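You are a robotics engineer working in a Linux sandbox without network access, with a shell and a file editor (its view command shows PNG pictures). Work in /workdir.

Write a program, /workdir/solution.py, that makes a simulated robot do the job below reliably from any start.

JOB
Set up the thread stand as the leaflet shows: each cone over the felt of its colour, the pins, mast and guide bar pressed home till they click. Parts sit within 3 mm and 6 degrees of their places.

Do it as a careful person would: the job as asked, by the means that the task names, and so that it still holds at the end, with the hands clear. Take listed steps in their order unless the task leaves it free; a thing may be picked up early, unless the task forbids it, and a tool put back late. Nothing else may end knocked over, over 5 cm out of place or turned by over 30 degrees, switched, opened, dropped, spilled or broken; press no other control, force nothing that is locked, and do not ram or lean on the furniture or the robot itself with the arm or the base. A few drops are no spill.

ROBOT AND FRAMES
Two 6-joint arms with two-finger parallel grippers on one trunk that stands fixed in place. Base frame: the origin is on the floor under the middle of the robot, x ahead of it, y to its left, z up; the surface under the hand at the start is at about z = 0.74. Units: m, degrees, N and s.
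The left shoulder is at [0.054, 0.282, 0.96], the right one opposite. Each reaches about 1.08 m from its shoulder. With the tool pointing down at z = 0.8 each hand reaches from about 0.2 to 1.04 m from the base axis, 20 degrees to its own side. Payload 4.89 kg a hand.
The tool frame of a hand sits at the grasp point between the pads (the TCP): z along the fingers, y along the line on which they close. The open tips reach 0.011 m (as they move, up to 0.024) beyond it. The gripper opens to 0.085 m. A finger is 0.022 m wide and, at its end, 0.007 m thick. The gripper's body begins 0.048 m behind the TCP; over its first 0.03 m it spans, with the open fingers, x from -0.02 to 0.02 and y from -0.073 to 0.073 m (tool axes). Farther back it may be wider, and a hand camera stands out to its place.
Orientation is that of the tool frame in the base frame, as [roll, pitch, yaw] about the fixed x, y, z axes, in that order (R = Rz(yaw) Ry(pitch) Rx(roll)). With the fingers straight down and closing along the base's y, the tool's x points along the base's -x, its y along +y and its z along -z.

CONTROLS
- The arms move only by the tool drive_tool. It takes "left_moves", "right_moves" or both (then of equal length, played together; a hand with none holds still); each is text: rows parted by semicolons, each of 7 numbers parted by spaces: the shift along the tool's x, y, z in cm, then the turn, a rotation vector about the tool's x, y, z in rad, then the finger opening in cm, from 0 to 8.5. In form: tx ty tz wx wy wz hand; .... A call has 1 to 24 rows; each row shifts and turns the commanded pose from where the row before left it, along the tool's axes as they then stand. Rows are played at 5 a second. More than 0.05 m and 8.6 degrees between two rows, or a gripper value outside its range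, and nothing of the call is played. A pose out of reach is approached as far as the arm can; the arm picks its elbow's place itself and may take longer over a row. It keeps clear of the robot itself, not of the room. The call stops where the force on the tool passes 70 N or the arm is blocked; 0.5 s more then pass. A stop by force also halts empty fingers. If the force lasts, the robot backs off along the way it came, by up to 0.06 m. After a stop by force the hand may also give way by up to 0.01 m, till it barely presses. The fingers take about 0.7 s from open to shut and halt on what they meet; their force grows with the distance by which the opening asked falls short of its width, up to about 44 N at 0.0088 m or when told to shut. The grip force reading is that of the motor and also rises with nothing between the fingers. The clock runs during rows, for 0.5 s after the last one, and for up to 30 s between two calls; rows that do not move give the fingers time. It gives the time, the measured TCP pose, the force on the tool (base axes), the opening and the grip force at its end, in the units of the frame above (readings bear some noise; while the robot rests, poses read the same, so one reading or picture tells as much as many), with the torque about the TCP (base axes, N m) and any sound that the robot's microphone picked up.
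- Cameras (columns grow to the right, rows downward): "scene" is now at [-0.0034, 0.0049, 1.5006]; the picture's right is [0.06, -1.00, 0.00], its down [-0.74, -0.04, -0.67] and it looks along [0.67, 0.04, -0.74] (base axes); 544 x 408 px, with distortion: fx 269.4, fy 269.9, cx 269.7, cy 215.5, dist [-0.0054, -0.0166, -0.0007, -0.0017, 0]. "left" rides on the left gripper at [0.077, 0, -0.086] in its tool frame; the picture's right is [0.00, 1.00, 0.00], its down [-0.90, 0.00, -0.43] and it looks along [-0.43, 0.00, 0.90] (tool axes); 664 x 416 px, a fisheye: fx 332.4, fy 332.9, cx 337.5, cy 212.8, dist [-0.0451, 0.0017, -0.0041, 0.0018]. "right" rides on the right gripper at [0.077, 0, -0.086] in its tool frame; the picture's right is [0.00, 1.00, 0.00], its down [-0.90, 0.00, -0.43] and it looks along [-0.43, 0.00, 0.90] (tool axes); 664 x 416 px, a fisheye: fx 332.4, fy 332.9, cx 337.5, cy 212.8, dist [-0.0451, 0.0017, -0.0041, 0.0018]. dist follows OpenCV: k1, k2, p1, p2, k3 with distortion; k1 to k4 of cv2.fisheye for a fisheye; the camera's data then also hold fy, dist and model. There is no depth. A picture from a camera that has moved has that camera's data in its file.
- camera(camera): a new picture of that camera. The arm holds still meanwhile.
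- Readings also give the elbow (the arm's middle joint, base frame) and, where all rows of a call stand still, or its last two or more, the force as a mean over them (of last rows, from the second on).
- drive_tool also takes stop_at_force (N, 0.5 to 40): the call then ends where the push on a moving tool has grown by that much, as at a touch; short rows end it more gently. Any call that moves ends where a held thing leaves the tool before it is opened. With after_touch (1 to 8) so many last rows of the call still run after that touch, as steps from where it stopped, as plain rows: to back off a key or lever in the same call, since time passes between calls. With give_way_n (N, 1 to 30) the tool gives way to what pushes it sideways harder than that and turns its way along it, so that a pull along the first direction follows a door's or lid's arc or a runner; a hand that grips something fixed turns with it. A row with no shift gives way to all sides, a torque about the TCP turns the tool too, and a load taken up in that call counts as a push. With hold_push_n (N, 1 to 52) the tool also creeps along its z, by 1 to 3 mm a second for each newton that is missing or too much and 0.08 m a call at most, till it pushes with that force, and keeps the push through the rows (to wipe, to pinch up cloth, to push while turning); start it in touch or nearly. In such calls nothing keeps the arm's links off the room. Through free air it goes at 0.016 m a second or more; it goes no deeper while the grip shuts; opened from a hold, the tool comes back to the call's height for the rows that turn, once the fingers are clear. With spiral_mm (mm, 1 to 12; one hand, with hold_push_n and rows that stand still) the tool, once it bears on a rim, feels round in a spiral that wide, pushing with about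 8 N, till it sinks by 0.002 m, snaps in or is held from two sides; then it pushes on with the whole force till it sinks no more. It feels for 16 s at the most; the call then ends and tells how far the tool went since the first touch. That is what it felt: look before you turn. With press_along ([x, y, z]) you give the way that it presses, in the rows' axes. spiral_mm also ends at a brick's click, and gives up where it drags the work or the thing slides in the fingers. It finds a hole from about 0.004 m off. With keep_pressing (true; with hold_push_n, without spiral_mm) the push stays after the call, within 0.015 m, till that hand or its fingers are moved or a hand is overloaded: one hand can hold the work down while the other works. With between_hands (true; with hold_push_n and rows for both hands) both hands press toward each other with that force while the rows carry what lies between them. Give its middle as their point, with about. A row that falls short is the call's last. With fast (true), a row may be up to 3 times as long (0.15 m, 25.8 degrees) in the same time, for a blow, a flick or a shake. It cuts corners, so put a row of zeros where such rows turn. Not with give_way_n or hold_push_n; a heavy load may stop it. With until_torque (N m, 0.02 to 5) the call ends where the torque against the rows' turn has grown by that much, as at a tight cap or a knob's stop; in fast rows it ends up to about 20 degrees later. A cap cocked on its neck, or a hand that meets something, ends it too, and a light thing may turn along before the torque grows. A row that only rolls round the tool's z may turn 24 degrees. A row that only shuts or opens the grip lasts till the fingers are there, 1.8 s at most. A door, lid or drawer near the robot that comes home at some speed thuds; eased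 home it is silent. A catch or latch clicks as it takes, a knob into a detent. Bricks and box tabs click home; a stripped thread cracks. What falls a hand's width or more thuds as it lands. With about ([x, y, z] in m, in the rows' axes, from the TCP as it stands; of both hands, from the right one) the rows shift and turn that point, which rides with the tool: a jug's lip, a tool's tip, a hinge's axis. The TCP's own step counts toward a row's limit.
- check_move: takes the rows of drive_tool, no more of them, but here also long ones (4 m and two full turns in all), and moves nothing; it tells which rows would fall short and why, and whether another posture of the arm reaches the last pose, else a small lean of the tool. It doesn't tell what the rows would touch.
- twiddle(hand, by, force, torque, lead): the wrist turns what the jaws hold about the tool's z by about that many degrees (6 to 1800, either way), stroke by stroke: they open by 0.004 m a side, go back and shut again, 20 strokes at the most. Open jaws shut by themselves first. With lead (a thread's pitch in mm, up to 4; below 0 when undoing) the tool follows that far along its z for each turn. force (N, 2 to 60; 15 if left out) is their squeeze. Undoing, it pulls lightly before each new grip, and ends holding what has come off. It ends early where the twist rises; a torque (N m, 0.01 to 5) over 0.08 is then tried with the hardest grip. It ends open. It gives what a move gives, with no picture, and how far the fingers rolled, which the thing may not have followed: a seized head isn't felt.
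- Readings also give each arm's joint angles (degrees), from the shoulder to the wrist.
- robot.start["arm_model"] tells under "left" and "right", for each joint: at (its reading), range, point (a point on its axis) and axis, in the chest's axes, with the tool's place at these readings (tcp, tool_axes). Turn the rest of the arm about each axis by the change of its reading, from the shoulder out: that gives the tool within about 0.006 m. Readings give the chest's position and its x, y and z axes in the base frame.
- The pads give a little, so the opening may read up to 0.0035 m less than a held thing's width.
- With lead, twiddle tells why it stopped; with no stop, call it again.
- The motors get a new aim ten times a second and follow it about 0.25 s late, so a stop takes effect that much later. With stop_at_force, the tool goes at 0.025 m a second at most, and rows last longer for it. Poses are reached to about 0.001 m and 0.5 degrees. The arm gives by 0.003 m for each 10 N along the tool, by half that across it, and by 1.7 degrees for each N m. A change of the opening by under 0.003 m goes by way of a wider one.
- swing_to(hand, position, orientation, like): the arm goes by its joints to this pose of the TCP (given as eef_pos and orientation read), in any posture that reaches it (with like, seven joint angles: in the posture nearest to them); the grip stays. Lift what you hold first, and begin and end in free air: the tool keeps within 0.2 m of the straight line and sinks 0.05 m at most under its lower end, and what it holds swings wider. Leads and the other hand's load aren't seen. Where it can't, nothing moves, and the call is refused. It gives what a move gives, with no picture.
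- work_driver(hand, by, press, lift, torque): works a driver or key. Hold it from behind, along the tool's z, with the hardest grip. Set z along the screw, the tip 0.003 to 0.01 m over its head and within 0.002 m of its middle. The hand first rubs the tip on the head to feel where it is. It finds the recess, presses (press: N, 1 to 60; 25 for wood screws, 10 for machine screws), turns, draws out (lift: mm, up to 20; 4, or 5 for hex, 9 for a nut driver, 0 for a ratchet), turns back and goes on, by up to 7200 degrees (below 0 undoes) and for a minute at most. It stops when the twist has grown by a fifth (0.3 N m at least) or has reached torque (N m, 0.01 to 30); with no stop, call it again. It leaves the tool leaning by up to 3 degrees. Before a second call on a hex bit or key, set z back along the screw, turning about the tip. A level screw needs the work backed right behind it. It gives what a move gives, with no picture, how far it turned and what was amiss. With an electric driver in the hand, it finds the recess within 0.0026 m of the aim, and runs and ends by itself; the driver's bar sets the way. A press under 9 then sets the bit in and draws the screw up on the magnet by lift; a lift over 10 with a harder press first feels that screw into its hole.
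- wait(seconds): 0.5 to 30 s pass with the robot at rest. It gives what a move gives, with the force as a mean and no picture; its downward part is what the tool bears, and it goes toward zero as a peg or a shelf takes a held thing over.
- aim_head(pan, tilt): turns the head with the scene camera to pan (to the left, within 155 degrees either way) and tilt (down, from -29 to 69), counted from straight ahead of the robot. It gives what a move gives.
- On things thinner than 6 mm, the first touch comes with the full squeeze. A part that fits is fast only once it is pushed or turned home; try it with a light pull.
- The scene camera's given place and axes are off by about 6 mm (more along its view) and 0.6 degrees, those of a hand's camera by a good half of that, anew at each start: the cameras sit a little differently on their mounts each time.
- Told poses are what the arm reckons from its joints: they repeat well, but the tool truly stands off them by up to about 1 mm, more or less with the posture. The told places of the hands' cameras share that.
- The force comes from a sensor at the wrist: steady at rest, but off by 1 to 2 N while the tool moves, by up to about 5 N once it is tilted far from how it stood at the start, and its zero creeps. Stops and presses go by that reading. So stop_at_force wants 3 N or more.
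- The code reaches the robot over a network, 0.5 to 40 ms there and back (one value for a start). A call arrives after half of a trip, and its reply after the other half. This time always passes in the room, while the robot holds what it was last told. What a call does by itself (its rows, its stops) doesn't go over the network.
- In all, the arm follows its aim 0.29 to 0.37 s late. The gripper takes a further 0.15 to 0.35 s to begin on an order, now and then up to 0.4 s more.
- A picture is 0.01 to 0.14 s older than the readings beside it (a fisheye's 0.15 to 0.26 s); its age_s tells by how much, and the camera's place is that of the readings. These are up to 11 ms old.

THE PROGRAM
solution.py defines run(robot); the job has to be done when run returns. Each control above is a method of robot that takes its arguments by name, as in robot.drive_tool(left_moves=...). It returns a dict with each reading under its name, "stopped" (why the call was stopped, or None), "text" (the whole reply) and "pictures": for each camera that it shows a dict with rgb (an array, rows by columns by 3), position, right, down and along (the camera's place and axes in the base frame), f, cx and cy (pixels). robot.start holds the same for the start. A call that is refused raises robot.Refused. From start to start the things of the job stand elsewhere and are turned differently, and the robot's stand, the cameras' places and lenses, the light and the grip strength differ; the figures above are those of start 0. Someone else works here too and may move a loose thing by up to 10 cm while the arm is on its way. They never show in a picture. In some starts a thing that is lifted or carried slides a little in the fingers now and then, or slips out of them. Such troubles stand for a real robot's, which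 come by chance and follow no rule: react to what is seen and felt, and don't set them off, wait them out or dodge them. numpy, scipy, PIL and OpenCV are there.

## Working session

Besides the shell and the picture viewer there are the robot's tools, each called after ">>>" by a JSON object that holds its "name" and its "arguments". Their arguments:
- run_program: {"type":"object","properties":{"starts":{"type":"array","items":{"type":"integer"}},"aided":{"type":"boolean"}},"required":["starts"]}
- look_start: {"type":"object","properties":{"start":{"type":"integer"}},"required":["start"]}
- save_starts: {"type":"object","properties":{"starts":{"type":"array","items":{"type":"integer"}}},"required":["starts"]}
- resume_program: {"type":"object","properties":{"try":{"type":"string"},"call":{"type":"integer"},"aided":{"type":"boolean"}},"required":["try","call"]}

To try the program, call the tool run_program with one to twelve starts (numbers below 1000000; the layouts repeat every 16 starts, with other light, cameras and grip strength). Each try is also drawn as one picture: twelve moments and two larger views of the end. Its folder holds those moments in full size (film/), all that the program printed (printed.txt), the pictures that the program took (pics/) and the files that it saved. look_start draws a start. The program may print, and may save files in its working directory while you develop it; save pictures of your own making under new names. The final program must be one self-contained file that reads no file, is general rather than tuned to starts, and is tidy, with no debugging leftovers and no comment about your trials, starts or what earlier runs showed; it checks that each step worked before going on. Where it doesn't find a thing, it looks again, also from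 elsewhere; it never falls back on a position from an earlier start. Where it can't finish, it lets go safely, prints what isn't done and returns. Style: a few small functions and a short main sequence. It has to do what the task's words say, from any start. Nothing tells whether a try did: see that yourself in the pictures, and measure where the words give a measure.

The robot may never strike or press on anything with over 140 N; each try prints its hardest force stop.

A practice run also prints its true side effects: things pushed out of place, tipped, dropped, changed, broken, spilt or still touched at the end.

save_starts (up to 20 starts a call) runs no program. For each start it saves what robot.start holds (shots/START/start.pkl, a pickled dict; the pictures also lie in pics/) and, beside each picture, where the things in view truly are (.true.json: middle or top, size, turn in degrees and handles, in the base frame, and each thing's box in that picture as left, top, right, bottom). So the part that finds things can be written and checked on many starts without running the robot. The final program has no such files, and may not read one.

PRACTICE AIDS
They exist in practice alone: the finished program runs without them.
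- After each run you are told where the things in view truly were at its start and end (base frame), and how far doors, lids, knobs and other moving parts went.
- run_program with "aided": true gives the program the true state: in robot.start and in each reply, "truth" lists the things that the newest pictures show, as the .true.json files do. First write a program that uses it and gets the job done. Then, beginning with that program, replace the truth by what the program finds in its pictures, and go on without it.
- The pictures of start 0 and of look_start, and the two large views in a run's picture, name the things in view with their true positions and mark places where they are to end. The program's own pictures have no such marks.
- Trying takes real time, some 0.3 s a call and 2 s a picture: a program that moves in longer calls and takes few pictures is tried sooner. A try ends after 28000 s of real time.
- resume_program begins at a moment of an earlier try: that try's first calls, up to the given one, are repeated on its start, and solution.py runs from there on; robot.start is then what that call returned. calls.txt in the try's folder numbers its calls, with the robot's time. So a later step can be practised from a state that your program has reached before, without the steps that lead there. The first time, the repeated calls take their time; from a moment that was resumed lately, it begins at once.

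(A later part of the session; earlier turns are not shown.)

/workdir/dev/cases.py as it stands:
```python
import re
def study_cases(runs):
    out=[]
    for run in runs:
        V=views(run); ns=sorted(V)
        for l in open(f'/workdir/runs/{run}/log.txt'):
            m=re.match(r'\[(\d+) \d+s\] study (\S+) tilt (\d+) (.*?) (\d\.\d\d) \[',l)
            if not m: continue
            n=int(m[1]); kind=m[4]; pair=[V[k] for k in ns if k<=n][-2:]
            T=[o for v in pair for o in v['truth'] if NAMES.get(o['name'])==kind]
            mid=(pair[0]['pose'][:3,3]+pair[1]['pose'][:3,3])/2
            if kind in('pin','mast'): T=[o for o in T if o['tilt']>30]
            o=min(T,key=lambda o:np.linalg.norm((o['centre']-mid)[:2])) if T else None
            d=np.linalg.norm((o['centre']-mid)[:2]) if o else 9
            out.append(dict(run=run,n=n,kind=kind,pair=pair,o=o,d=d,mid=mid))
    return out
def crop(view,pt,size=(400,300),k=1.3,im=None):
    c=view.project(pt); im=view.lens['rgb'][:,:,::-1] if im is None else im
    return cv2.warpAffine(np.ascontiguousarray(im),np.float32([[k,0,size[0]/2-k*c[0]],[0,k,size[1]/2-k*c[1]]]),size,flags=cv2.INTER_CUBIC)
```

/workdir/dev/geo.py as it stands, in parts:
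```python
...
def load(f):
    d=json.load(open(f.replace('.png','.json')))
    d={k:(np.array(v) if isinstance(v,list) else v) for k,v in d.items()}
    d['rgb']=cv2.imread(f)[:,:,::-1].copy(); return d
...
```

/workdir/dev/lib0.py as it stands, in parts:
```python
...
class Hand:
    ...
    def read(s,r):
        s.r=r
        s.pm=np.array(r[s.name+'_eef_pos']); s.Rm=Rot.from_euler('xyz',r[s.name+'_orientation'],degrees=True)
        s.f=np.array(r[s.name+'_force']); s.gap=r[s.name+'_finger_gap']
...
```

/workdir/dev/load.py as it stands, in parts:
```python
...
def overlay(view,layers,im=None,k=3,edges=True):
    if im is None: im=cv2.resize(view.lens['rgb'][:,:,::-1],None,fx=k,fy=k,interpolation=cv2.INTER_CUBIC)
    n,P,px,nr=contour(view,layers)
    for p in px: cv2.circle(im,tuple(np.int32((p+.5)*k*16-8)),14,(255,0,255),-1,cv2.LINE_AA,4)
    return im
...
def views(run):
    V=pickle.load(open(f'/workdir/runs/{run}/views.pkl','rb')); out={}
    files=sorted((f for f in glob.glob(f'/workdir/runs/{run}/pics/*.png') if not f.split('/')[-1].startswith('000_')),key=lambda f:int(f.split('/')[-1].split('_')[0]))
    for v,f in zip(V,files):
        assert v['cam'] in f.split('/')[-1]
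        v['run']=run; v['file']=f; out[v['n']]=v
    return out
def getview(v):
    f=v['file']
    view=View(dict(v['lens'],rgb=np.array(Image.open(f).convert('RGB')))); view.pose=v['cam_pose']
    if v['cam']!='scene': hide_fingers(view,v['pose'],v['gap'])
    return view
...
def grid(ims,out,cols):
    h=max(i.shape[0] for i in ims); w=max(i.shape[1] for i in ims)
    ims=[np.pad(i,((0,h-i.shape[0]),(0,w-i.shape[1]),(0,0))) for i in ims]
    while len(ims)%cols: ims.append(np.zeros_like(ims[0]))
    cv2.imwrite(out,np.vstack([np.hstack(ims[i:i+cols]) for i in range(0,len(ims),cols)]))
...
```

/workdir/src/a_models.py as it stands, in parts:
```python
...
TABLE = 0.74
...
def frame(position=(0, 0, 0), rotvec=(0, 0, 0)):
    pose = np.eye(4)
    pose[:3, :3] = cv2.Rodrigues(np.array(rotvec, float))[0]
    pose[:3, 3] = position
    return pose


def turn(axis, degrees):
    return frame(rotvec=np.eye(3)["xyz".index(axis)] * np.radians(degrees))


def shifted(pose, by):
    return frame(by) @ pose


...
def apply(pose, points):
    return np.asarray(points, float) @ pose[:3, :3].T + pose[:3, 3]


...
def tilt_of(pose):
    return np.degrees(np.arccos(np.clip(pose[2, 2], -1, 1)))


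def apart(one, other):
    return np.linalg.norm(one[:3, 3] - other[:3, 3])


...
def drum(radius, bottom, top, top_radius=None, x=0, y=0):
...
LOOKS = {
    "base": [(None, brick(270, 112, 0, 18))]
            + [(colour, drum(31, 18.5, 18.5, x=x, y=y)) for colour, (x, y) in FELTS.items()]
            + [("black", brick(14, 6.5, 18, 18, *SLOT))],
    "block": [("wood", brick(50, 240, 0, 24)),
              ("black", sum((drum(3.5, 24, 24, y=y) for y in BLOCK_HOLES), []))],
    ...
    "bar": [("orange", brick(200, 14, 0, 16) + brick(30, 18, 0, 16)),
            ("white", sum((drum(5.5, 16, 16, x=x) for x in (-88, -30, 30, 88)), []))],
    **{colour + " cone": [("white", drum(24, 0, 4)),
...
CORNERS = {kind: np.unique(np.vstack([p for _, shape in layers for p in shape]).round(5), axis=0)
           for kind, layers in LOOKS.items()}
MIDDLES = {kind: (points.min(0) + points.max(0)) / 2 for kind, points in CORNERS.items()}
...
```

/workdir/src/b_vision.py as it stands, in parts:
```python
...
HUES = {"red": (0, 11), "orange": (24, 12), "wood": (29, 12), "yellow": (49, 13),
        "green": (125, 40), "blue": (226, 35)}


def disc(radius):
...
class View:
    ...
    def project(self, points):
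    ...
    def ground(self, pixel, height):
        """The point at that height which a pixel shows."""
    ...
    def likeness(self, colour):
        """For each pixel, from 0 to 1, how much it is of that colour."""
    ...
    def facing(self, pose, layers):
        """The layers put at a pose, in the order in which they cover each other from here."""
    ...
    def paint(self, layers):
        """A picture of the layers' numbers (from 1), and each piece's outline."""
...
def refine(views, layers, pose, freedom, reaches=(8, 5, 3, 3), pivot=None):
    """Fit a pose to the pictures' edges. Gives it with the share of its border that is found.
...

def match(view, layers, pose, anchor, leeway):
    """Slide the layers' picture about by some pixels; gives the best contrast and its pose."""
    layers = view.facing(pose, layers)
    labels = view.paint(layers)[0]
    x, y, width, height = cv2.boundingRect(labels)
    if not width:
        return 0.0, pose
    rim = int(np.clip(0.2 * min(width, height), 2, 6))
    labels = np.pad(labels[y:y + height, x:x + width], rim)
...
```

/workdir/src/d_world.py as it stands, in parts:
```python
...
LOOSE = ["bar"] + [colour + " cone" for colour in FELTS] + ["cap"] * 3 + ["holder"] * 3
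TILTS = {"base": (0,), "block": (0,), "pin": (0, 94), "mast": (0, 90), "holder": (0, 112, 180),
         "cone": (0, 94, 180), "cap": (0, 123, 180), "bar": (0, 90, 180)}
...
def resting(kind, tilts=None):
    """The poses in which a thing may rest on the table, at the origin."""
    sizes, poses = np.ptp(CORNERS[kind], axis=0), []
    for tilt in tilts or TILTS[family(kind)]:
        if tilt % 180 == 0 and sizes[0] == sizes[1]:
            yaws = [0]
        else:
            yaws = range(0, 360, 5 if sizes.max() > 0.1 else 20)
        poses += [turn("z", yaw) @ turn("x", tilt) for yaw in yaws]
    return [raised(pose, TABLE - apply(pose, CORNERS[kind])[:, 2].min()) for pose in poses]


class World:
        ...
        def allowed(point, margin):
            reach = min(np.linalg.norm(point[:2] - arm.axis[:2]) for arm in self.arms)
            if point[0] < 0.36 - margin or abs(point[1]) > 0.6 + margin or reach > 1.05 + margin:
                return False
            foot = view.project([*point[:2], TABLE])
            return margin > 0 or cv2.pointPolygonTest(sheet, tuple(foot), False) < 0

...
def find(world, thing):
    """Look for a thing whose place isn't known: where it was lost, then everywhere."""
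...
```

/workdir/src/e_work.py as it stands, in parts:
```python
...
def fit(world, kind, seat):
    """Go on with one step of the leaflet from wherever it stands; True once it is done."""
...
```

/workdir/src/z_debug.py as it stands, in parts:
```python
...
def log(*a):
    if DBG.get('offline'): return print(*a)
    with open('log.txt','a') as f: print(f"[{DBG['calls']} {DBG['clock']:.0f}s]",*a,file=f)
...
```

View /workdir/o.png

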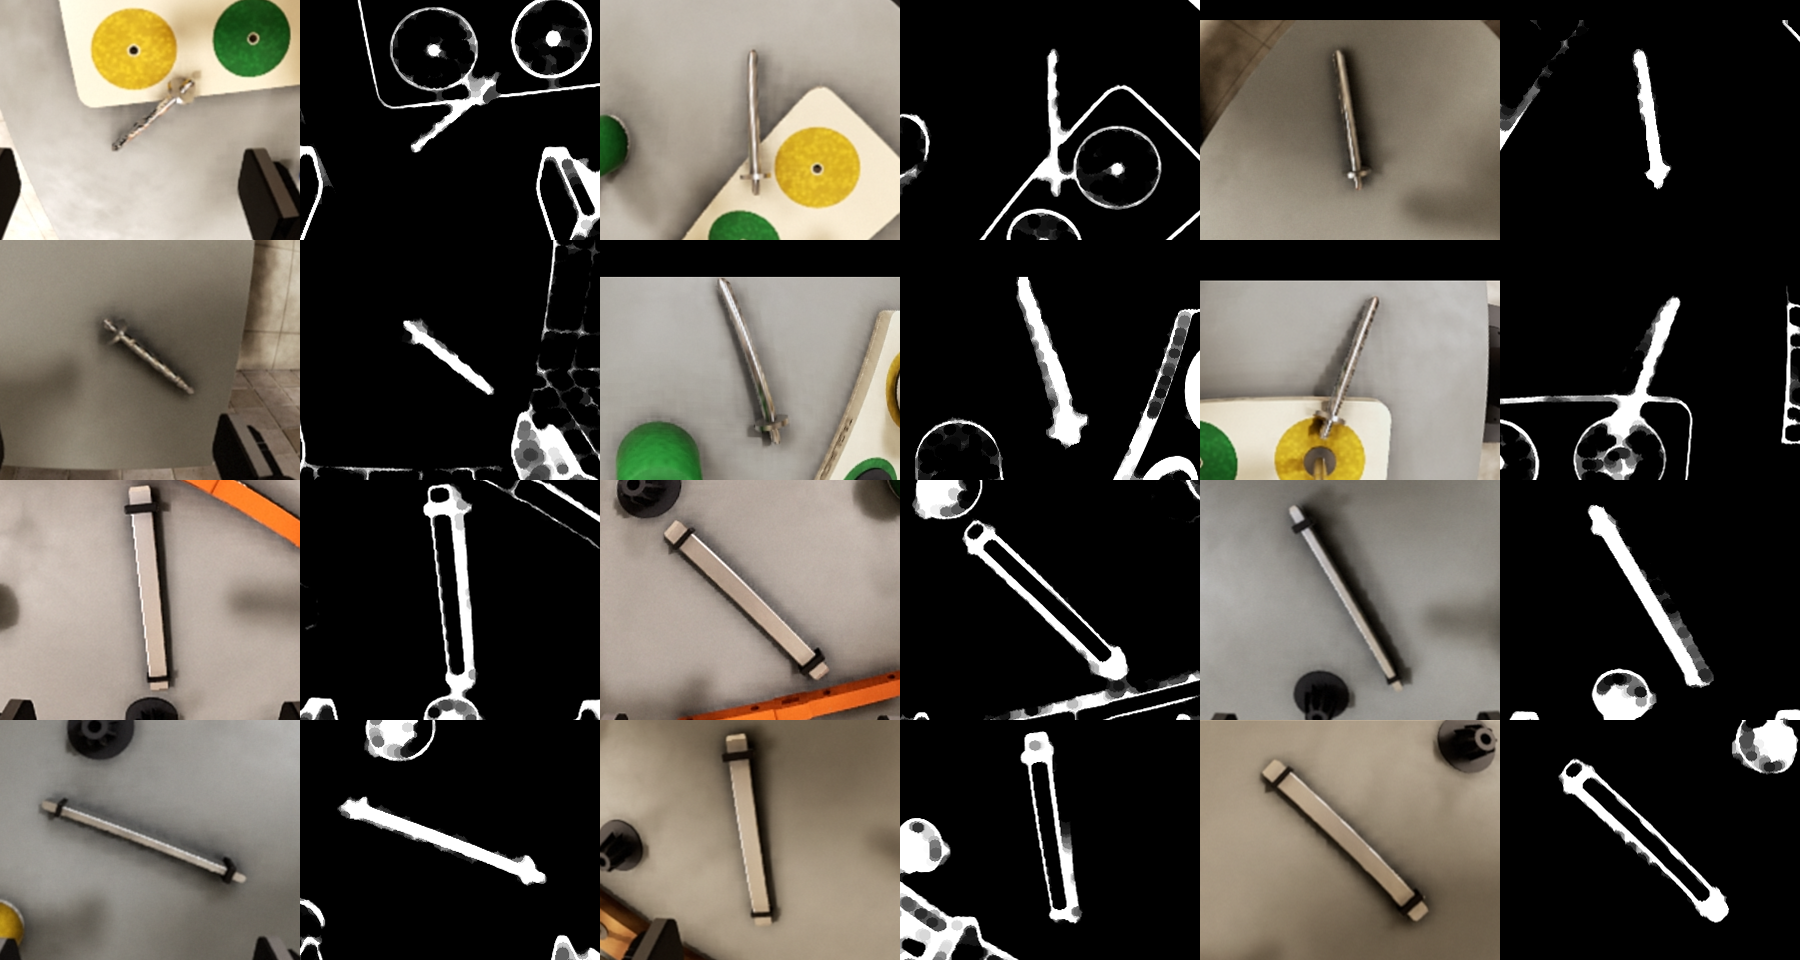

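```bash
cd /workdir && python3 - <<'EOF'
p='/workdir/src/b_vision.py'; s=open(p).read()
a=s.index('def match(')
s=s[:a]+'''def contrast(view, layers, pose, offsets):
    """How much the layers' colours stand out in the picture at each of the offsets (pixels)."""
    layers = view.facing(pose, layers)
    labels = view.paint(layers)[0]
    x, y, width, height = cv2.boundingRect(labels)
    offsets = np.int32(np.clip(np.round(offsets), -200, 200))
    leeway, rim = np.abs(offsets).max(), int(np.clip(0.2 * min(width, height), 2, 6))
    labels = np.pad(labels[y:y + height, x:x + width], rim)
    size = (width + 2 * (rim + leeway), height + 2 * (rim + leeway))
    window = np.float32([[1, 0, rim + leeway - x], [0, 1, rim + leeway - y]])
    clear = cv2.warpAffine(np.float32(view.hidden == 0), window, size)
    score, area = np.zeros((2 * leeway + 1,) * 2), 0
    for colour in dict.fromkeys(colour for colour, _ in layers if colour):
        inside = np.isin(labels, [n for n, layer in enumerate(layers, 1) if layer[0] == colour])
        if inside.sum() < 6:
            continue
        round_it = cv2.dilate(np.uint8(inside), np.ones((2 * rim + 1,) * 2, np.uint8)) > inside
        like = cv2.warpAffine(view.likeness(colour), window, size) * clear
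        seen, rest = ([cv2.matchTemplate(image, np.float32(mask), cv2.TM_CCORR) / mask.sum()
                       for image in (like, clear)] for mask in (inside, round_it))
        stands_out = seen[0] / np.maximum(seen[1], 0.7) - rest[0] / np.maximum(rest[1], 0.3)
        score += np.sqrt(inside.sum()) * (stands_out - FAINT)
        area += inside.sum()
    score = score / np.sqrt(area) + FAINT if area else score
    return score[offsets[:, 1] + leeway, offsets[:, 0] + leeway]


def match(views, layers, pose, anchor, reach, rises=(0,)):
    """Slide a pose about over the table; gives the best contrast and the pose there."""
    point = apply(pose, anchor)
    pixel = np.linalg.norm(point - views[0].pose[:3, 3]) / views[0].lens["f"]
    steps = np.linspace(-reach, reach, 2 * min(int(reach / pixel) + 1, 35) + 1)
    moves = np.stack(np.meshgrid(steps, steps, rises), -1).reshape(-1, 3)
    score = np.mean([contrast(view, layers, pose, view.project(point + moves) - view.project(point))
                     for view in views], axis=0)
    return score.max(), shifted(pose, moves[score.argmax()])


def search(view, layers, rests, allowed, colour):
    """Where the picture may show a thing in one of its resting poses: (score, pose), best first."""
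    corners = np.vstack([p for name, shape in layers if name == colour or colour == "shiny"
                         for p in shape])
    anchor, sizes = (corners.min(0) + corners.max(0)) / 2, np.sort(np.ptp(corners, axis=0))
    mask = np.uint8((view.likeness(colour) > 0.6) & (view.hidden == 0))
    if colour == "shiny":
        mask[::120], mask[:, ::120] = 0, 0
    _, _, boxes, middles = cv2.connectedComponentsWithStats(mask)
    finds = []
    for box, middle in zip(boxes[1:], middles[1:]):
        spot = view.ground(middle, apply(rests[0], anchor)[2])
        pixel = np.linalg.norm(spot - view.pose[:3, 3]) / view.lens["f"]
        if box[4] < max(0.1 * sizes[1] * sizes[2] / pixel ** 2, 8) or not allowed(spot, 0.05):
            continue
        tries = []
        for rest in rests:
            point = apply(rest, anchor)
            pose = shifted(rest, view.ground(middle, point[2]) - point)
            tries.append(match([view], layers, pose, anchor, (0.6 * max(box[2:4]) + 4) * pixel))
        pose = max(tries, key=lambda find: find[0])[1]
        finds.append(match([view], layers, pose, anchor, 4 * pixel))
    best = []
    for score, pose in sorted(finds, key=lambda find: -find[0]):
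        fresh = all(apart(pose, other) > 0.03 for _, other in best)
        if score > FAINT and fresh and allowed(pose[:3, 3], 0):
            best.append((score, pose))
    return best


def recognise(views, kind, poses):
    """Which of the poses, moved a little, shows a part best in the pictures: (merit, pose)."""
    layers, middle = LOOKS[kind], MIDDLES[kind]
    guesses = [match(views, layers, pose, middle, 0.035, (0, 0.009, 0.018)) for pose in poses]
    fits = [(0.0, poses[0])]
    for _, pose in sorted(guesses, key=lambda guess: -guess[0])[:8]:
        pose = match(views, layers, pose, middle, 0.004, (-0.004, 0, 0.004))[1]
        pose, share = refine(views, layers, pose, (3, 3, 3, 6, 6, 6), (10, 6, 4, 3, 3),
                             frame(apply(pose, middle)))
        if apply(pose, CORNERS[kind])[:, 2].min() > TABLE - 0.005:
            fits.append((share / 2 + match(views, layers, pose, middle, 0)[0], pose))
            log("   guess", round(_, 2), f"tilt {tilt_of(pose):.0f}", apply(pose, middle).round(4), pose[:3, 2].round(2), f"share {share:.2f} merit {fits[-1][0]:.2f}")  #D
    return max(fits, key=lambda fit: fit[0])
'''
s=s.replace('''        "green": (125, 40), "blue": (226, 35)}
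''','''        "green": (125, 40), "blue": (226, 35)}
FAINT = 0.3    # a contrast that speaks neither for nor against a thing
''')
open(p,'w').write(s)
p='/workdir/src/a_models.py'; s=open(p).read()
s=s.replace('drum(5.5, 16, 16, x=x)','drum(5.5, 16, 17, x=x)')
open(p,'w').write(s)
p='/workdir/src/d_world.py'; s=open(p).read()
s=s.replace('"pin": (0, 94), "mast": (0, 90)','"pin": (94, 106, 82), "mast": (90,)')
s=s.replace('''            yaws = range(0, 360, 5 if sizes.max() > 0.1 else 20)
        poses += [turn("z", yaw) @ turn("x", tilt) for yaw in yaws]
''','''            yaws = range(0, 360, 5 if sizes.max() > 0.1 else 20)
        poses += [turn("z", yaw) @ turn("x", tilt) @ turn("z", spin)
                  for yaw in yaws for spin in ((0, 90) if kind == "mast" else (0,))]
''')
open(p,'w').write(s)
EOF
cat > dev/t.py <<'EOF'
import os; os.environ['OMP_NUM_THREADS']=os.environ['OPENBLAS_NUM_THREADS']='1'
exec(open('/workdir/dev/load.py').read()); exec(open('/workdir/dev/cases.py').read())
cv2.setNumThreads(1)
import multiprocessing as mp
C=study_cases([f'008_start{s}' for s in (2,6,8,9,10,11,12,13)]); seen={}; D=[]
for c in C:
    if c['o'] and c['d']<(0.06 if c['kind'] in('pin','mast') else 0.03):
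        key=(c['run'],c['kind'],c['o']['tilt']//20); seen[key]=seen.get(key,0)+1
        if seen[key]<=(2 if c['kind']=='bar' else 1): D.append(c)
def one(i):
    global log
    c=D[i]; L=[]; log=lambda *a:L.append(a); kind=c['kind']; vs=[getview(v) for v in c['pair']]; t=time.time()
    pt=np.array(c['o']['centre'])+[0.012,-0.012,0]
    merit,pose=recognise(vs,kind,[shifted(r,(pt-apply(r,MIDDLES[kind]))*[1,1,0]) for r in resting(kind)])
    rivals=[float(a[-1].split()[-1]) for a in L if a[4]@pose[:3,2]<0.8]
    ims=[crop(v,c['o']['centre'],(300,240),1.0,overlay(v,v.facing(pose,LOOKS[kind]),k=1)) for v in vs] if kind in('pin','mast') or merit<0.9 else []
    return f"{c['run'][4:]} {c['n']} {kind} tilt {tilt_of(pose):.0f}/{c['o']['tilt']} err {((apply(pose,MIDDLES[kind])-c['o']['centre'])*1000).round()} merit {merit:.2f} rival {max(rivals,default=0):.2f} {time.time()-t:.0f}s",ims
if __name__=='__main__':
    with mp.Pool(2) as p: R=p.map(one,range(len(D)),1)
    for r in sorted(R,key=lambda r:r[0].split()[2]): print(r[0])
    grid(sum([r[1] for r in R],[]),'/workdir/o.png',6)
EOF
time python3 dev/t.py
```

```text
start8 60 bar tilt 180/180 err [-1.  1. -1.] merit 1.28 rival 1.05 14s
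start8 74 bar tilt 180/180 err [-1.  1.  0.] merit 1.24 rival 1.04 13s
start8 130 bar tilt 91/90 err [0. 0. 0.] merit 1.14 rival 1.09 12s
start9 169 bar tilt 90/90 err [-0.  2.  0.] merit 1.21 rival 1.13 15s
start9 187 bar tilt 90/90 err [0. 3. 1.] merit 1.23 rival 1.15 13s
start10 157 bar tilt 0/0 err [-0. -0.  0.] merit 1.37 rival 1.28 14s
start10 171 bar tilt 0/0 err [-1. -0.  1.] merit 1.35 rival 1.26 14s
start11 165 bar tilt 2/0 err [ 0. -0.  1.] merit 1.17 rival 0.93 15s
start12 380 bar tilt 0/0 err [-0. -0.  1.] merit 1.25 rival 1.06 14s
start13 230 bar tilt 0/0 err [-0.  1.  1.] merit 1.38 rival 1.23 12s
start2 46 cap tilt 0/0 err [-0.  1. -1.] merit 1.44 rival 0.00 1s
start8 520 cap tilt 120/120 err [-0.  1. -1.] merit 1.34 rival 0.94 1s
start9 52 cap tilt 1/0 err [-0.  1.  0.] merit 1.44 rival 0.00 1s
start10 311 cap tilt 121/120 err [-1. -0.  0.] merit 1.43 rival 0.98 1s
start10 331 cap tilt 1/0 err [-0. -0. -0.] merit 1.44 rival 1.08 1s
start11 46 cap tilt 0/0 err [ 0. -0.  0.] merit 1.44 rival 1.03 1s
start12 243 cap tilt 177/0 err [ -1.  -1. -11.] merit 1.36 rival 1.05 1s
start12 261 cap tilt 119/56 err [-1.  1. -5.] merit 1.07 rival 0.93 1s
start13 266 cap tilt 1/0 err [0. 0. 0.] merit 1.44 rival 0.00 1s
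start9 92 green cone tilt 94/94 err [-1.  2. -0.] merit 1.43 rival 0.00 1s
start9 110 green cone tilt 0/0 err [-1.  2.  0.] merit 1.52 rival 0.41 1s
start13 248 green cone tilt 0/0 err [-0.  1. -0.] merit 1.53 rival 0.55 1s
start6 124 holder tilt 2/0 err [ 1. -1.  0.] merit 1.13 rival 0.00 1s
start8 170 holder tilt 3/0 err [ 1.  1. -0.] merit 1.04 rival 0.00 1s
start8 240 holder tilt 112/112 err [-0.  1.  1.] merit 0.60 rival 0.51 1s
start10 59 holder tilt 0/0 err [-1.  0. -0.] merit 1.12 rival 0.59 1s
start11 191 holder tilt 115/112 err [17. -3.  0.] merit 0.59 rival 0.54 1s
start12 147 holder tilt 112/112 err [-1. -1.  0.] merit 0.90 rival 0.64 1s
start12 165 holder tilt 2/0 err [-1. -0. -0.] merit 1.15 rival 0.00 1s
start13 284 holder tilt 1/0 err [-1.  1. -0.] merit 1.06 rival 0.00 1s
start9 281 mast tilt 93/91 err [12. 10.  3.] merit 0.28 rival 0.21 10s
start11 834 mast tilt 90/91 err [3. 1. 3.] merit 0.92 rival 0.89 10s
start13 51 mast tilt 91/91 err [12. 10.  1.] merit 0.20 rival 0.17 9s
start2 62 pin tilt 109/107 err [-1.  2. -1.] merit 0.88 rival 0.72 4s
start8 609 pin tilt 86/98 err [-21. -47. -39.] merit 0.58 rival 0.55 4s
start12 51 pin tilt 96/95 err [-0.  1. -2.] merit 0.94 rival 0.00 5s
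start8 361 red cone tilt 94/94 err [-1.  1. -0.] merit 1.41 rival 0.00 1s
start12 335 red cone tilt 95/94 err [-0. -1.  0.] merit 1.45 rival 0.00 1s
start12 353 red cone tilt 0/0 err [ 0. -0.  1.] merit 1.52 rival 0.46 1s
start10 130 yellow cone tilt 0/0 err [-1. -0.  0.] merit 1.51 rival 0.44 2s
start11 109 yellow cone tilt 94/94 err [ 1. -2.  0.] merit 1.37 rival 0.59 2s
start11 127 yellow cone tilt 0/0 err [ 1. -1.  1.] merit 1.51 rival 0.44 2s
real	1m47.852s
user	3m27.096s
sys	0m0.820s
```

View /workdir/o.png

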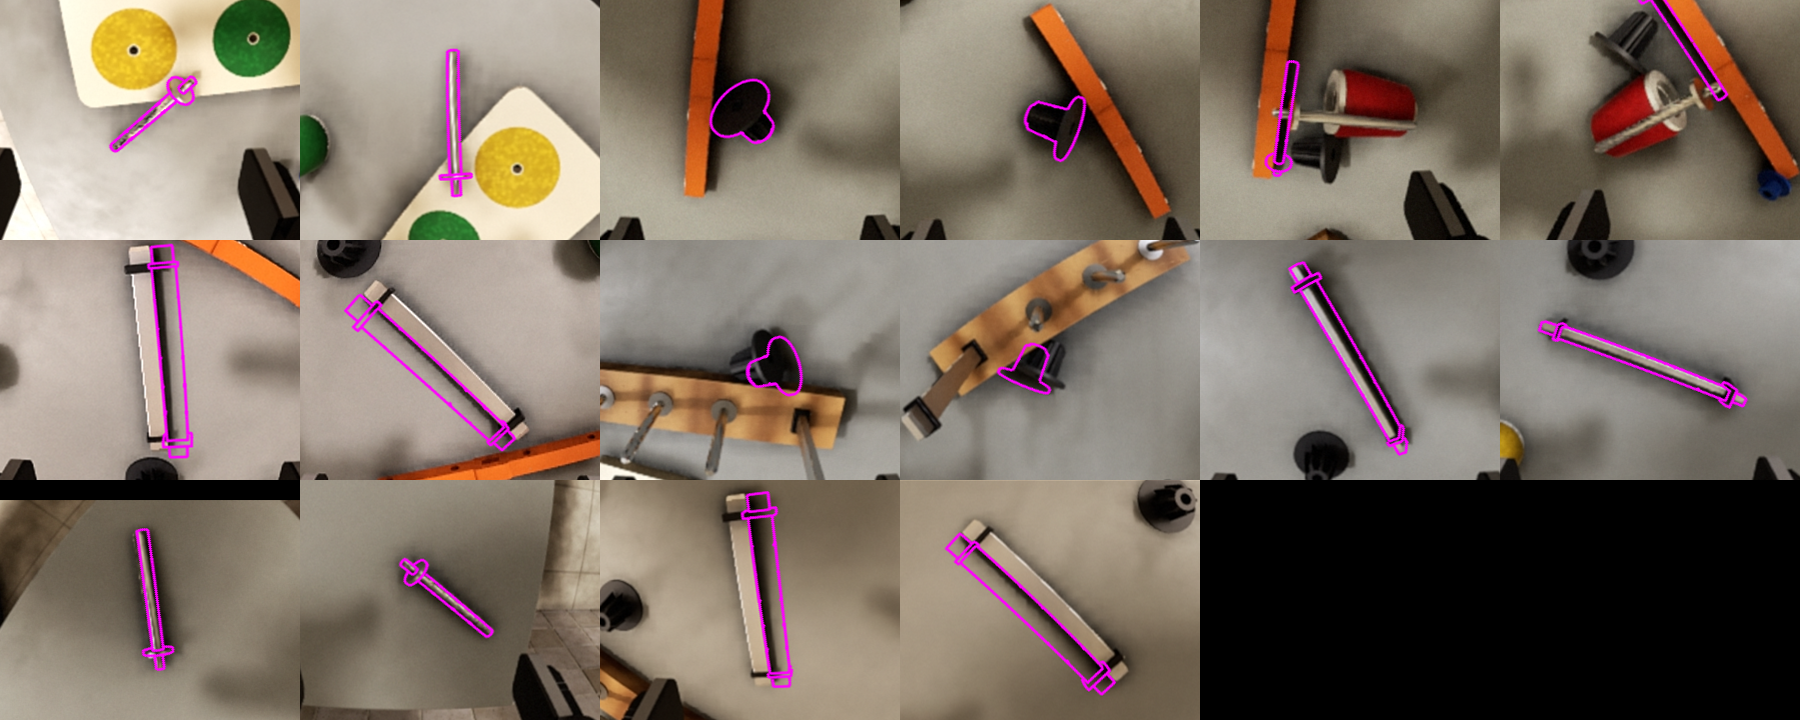

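```bash
cd /workdir && wc -l src/*.py && cat src/a_models.py
```

```text
  149 src/a_models.py
  279 src/b_vision.py
  203 src/c_arm.py
  294 src/d_world.py
  423 src/e_work.py
   47 src/z_debug.py
   29 src/z_exp.py
 1424 total
"""Set up the thread stand in the leaflet's order: pins, holders, cones, caps, mast, guide bar.

Poses are 4 x 4 matrices in the base frame (metres). A thing's own frame lies in
the middle of its underside, z up.
"""
from dataclasses import dataclass

import cv2
import numpy as np
from scipy.optimize import least_squares
from scipy.spatial import cKDTree
from scipy.spatial.transform import Rotation

TABLE = 0.74
UP = np.array([0.0, 0.0, 1.0])
inv = np.linalg.inv


class Trouble(Exception):
    """A step did not work out."""


# ---------------------------------------------------------------- geometry

def frame(position=(0, 0, 0), rotvec=(0, 0, 0)):
    pose = np.eye(4)
    pose[:3, :3] = cv2.Rodrigues(np.array(rotvec, float))[0]
    pose[:3, 3] = position
    return pose


def turn(axis, degrees):
    return frame(rotvec=np.eye(3)["xyz".index(axis)] * np.radians(degrees))


def shifted(pose, by):
    return frame(by) @ pose


def raised(pose, by):
    return shifted(pose, UP * by)


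def apply(pose, points):
    return np.asarray(points, float) @ pose[:3, :3].T + pose[:3, 3]


def rotvec_of(pose):
    return Rotation.from_matrix(pose[:3, :3]).as_rotvec()


def yaw_of(pose):
    return np.degrees(np.arctan2(pose[1, 0], pose[0, 0]))


def tilt_of(pose):
    return np.degrees(np.arccos(np.clip(pose[2, 2], -1, 1)))


def apart(one, other):
    return np.linalg.norm(one[:3, 3] - other[:3, 3])


def ramp(value, zero, one):
    return np.clip((value - zero) / (one - zero), 0, 1)


# ---------------------------------------------------------------- shapes
# A shape is a list of small convex pieces, each given by its corners (sizes in mm).

def drum(radius, bottom, top, top_radius=None, x=0, y=0):
    angles = np.linspace(0, 2 * np.pi, 32, endpoint=False)
    levels = np.linspace(bottom, top, 2 + int((top - bottom) // 25))
    radii = np.linspace(radius, top_radius or radius, len(levels))
    rims = [np.c_[x + r * np.cos(angles), y + r * np.sin(angles), np.full(32, z)] / 1000
            for r, z in zip(radii, levels)]
    return [np.vstack(pair) for pair in zip(rims, rims[1:])]


def brick(length, width, bottom, top, x=0, y=0, tile=25):
    def spans(low, high):
        cuts = np.linspace(low, high, 2 + int((high - low) // tile)) / 1000
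        return list(zip(cuts, cuts[1:]))
    return [np.array([(a, b, c) for a in xs for b in ys for c in zs])
            for xs in spans(x - length / 2, x + length / 2)
            for ys in spans(y - width / 2, y + width / 2) for zs in spans(bottom, top)]


FELTS = {"yellow": (-88, -14), "green": (0, -14), "red": (88, -14)}
SLOT = (0, 38)
BLOCK_HOLES = (-90, -35, 20)
BLOCK_SLOT = 85
LEAFLET_LEAN = 29

# How each thing looks from above: (colour, shape), later layers over earlier ones.
LOOKS = {
    "base": [(None, brick(270, 112, 0, 18))]
            + [(colour, drum(31, 18.5, 18.5, x=x, y=y)) for colour, (x, y) in FELTS.items()]
            + [("black", brick(14, 6.5, 18, 18, *SLOT))],
    "block": [("wood", brick(50, 240, 0, 24)),
              ("black", sum((drum(3.5, 24, 24, y=y) for y in BLOCK_HOLES), []))],
    "leaflet": [("white", brick(300, 420, 0, 0, x=150, tile=30))],
    "pin": [(None, drum(3, 0, 12)), ("steel", drum(11, 12, 14.5)), (None, drum(4, 14.5, 105))],
    "holder": [("black", drum(24, 0, 3) + drum(13, 3, 31, 11) + drum(8, 31, 34))],
    "cap": [("blue", drum(16, 0, 3) + drum(8.8, 3, 14))],
    "mast": [(None, brick(14, 6, 0, 12)), ("black", brick(22, 14, 12, 16)),
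             (None, brick(16, 8, 16, 146)), ("black", brick(19, 11, 146, 149)),
             (None, brick(14, 6, 149, 161))],
    "bar": [("orange", brick(200, 14, 0, 16) + brick(30, 18, 0, 16)),
            ("white", sum((drum(5.5, 16, 17, x=x) for x in (-88, -30, 30, 88)), []))],
    **{colour + " cone": [("white", drum(24, 0, 4)),
                          (colour, drum(24, 4, 7.5, 25.7) + drum(25.7, 7.5, 58, 20.5)
                           + drum(20.5, 58, 62, 17)),
                          ("white", drum(10, 62, 68)), ("black", drum(5, 68, 68))]
       for colour in FELTS},
}
CORNERS = {kind: np.unique(np.vstack([p for _, shape in layers for p in shape]).round(5), axis=0)
           for kind, layers in LOOKS.items()}
MIDDLES = {kind: (points.min(0) + points.max(0)) / 2 for kind, points in CORNERS.items()}


def placed(pose, layers):
    return [(colour, [apply(pose, piece) for piece in shape]) for colour, shape in layers]


def family(kind):
    return kind.split()[-1]


def fingertip(opening):
    """How far the tips reach beyond the TCP."""
    return np.sqrt(0.05715 ** 2 - (opening / 2 - 0.005) ** 2) - 0.033


def hand_boxes(opening):
    """Fingers, knuckles, body and camera as (middle, half size) in the tool frame."""
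    tip, half = fingertip(opening), opening / 2
    boxes = [((0, 0, -0.063), (0.02, 0.064 + opening / 9, 0.015)),
             ((0, 0, -0.14), (0.04, 0.045, 0.065)), ((0.07, 0, -0.1), (0.03, 0.025, 0.022))]
    for side in (-1, 1):
        boxes += [((0, side * (half + 0.004), tip - 0.019), (0.011, 0.004, 0.019)),
                  ((0, side * (half + 0.009), tip - 0.033), (0.009, 0.008, 0.014)),
                  ((0, side * (half + 0.018), tip - 0.054), (0.018, 0.018, 0.016))]
    return np.array(boxes)


def box_bottoms(tool, boxes):
    return apply(tool, boxes[:, 0])[:, 2] - boxes[:, 1] @ np.abs(tool[2, :3])
```

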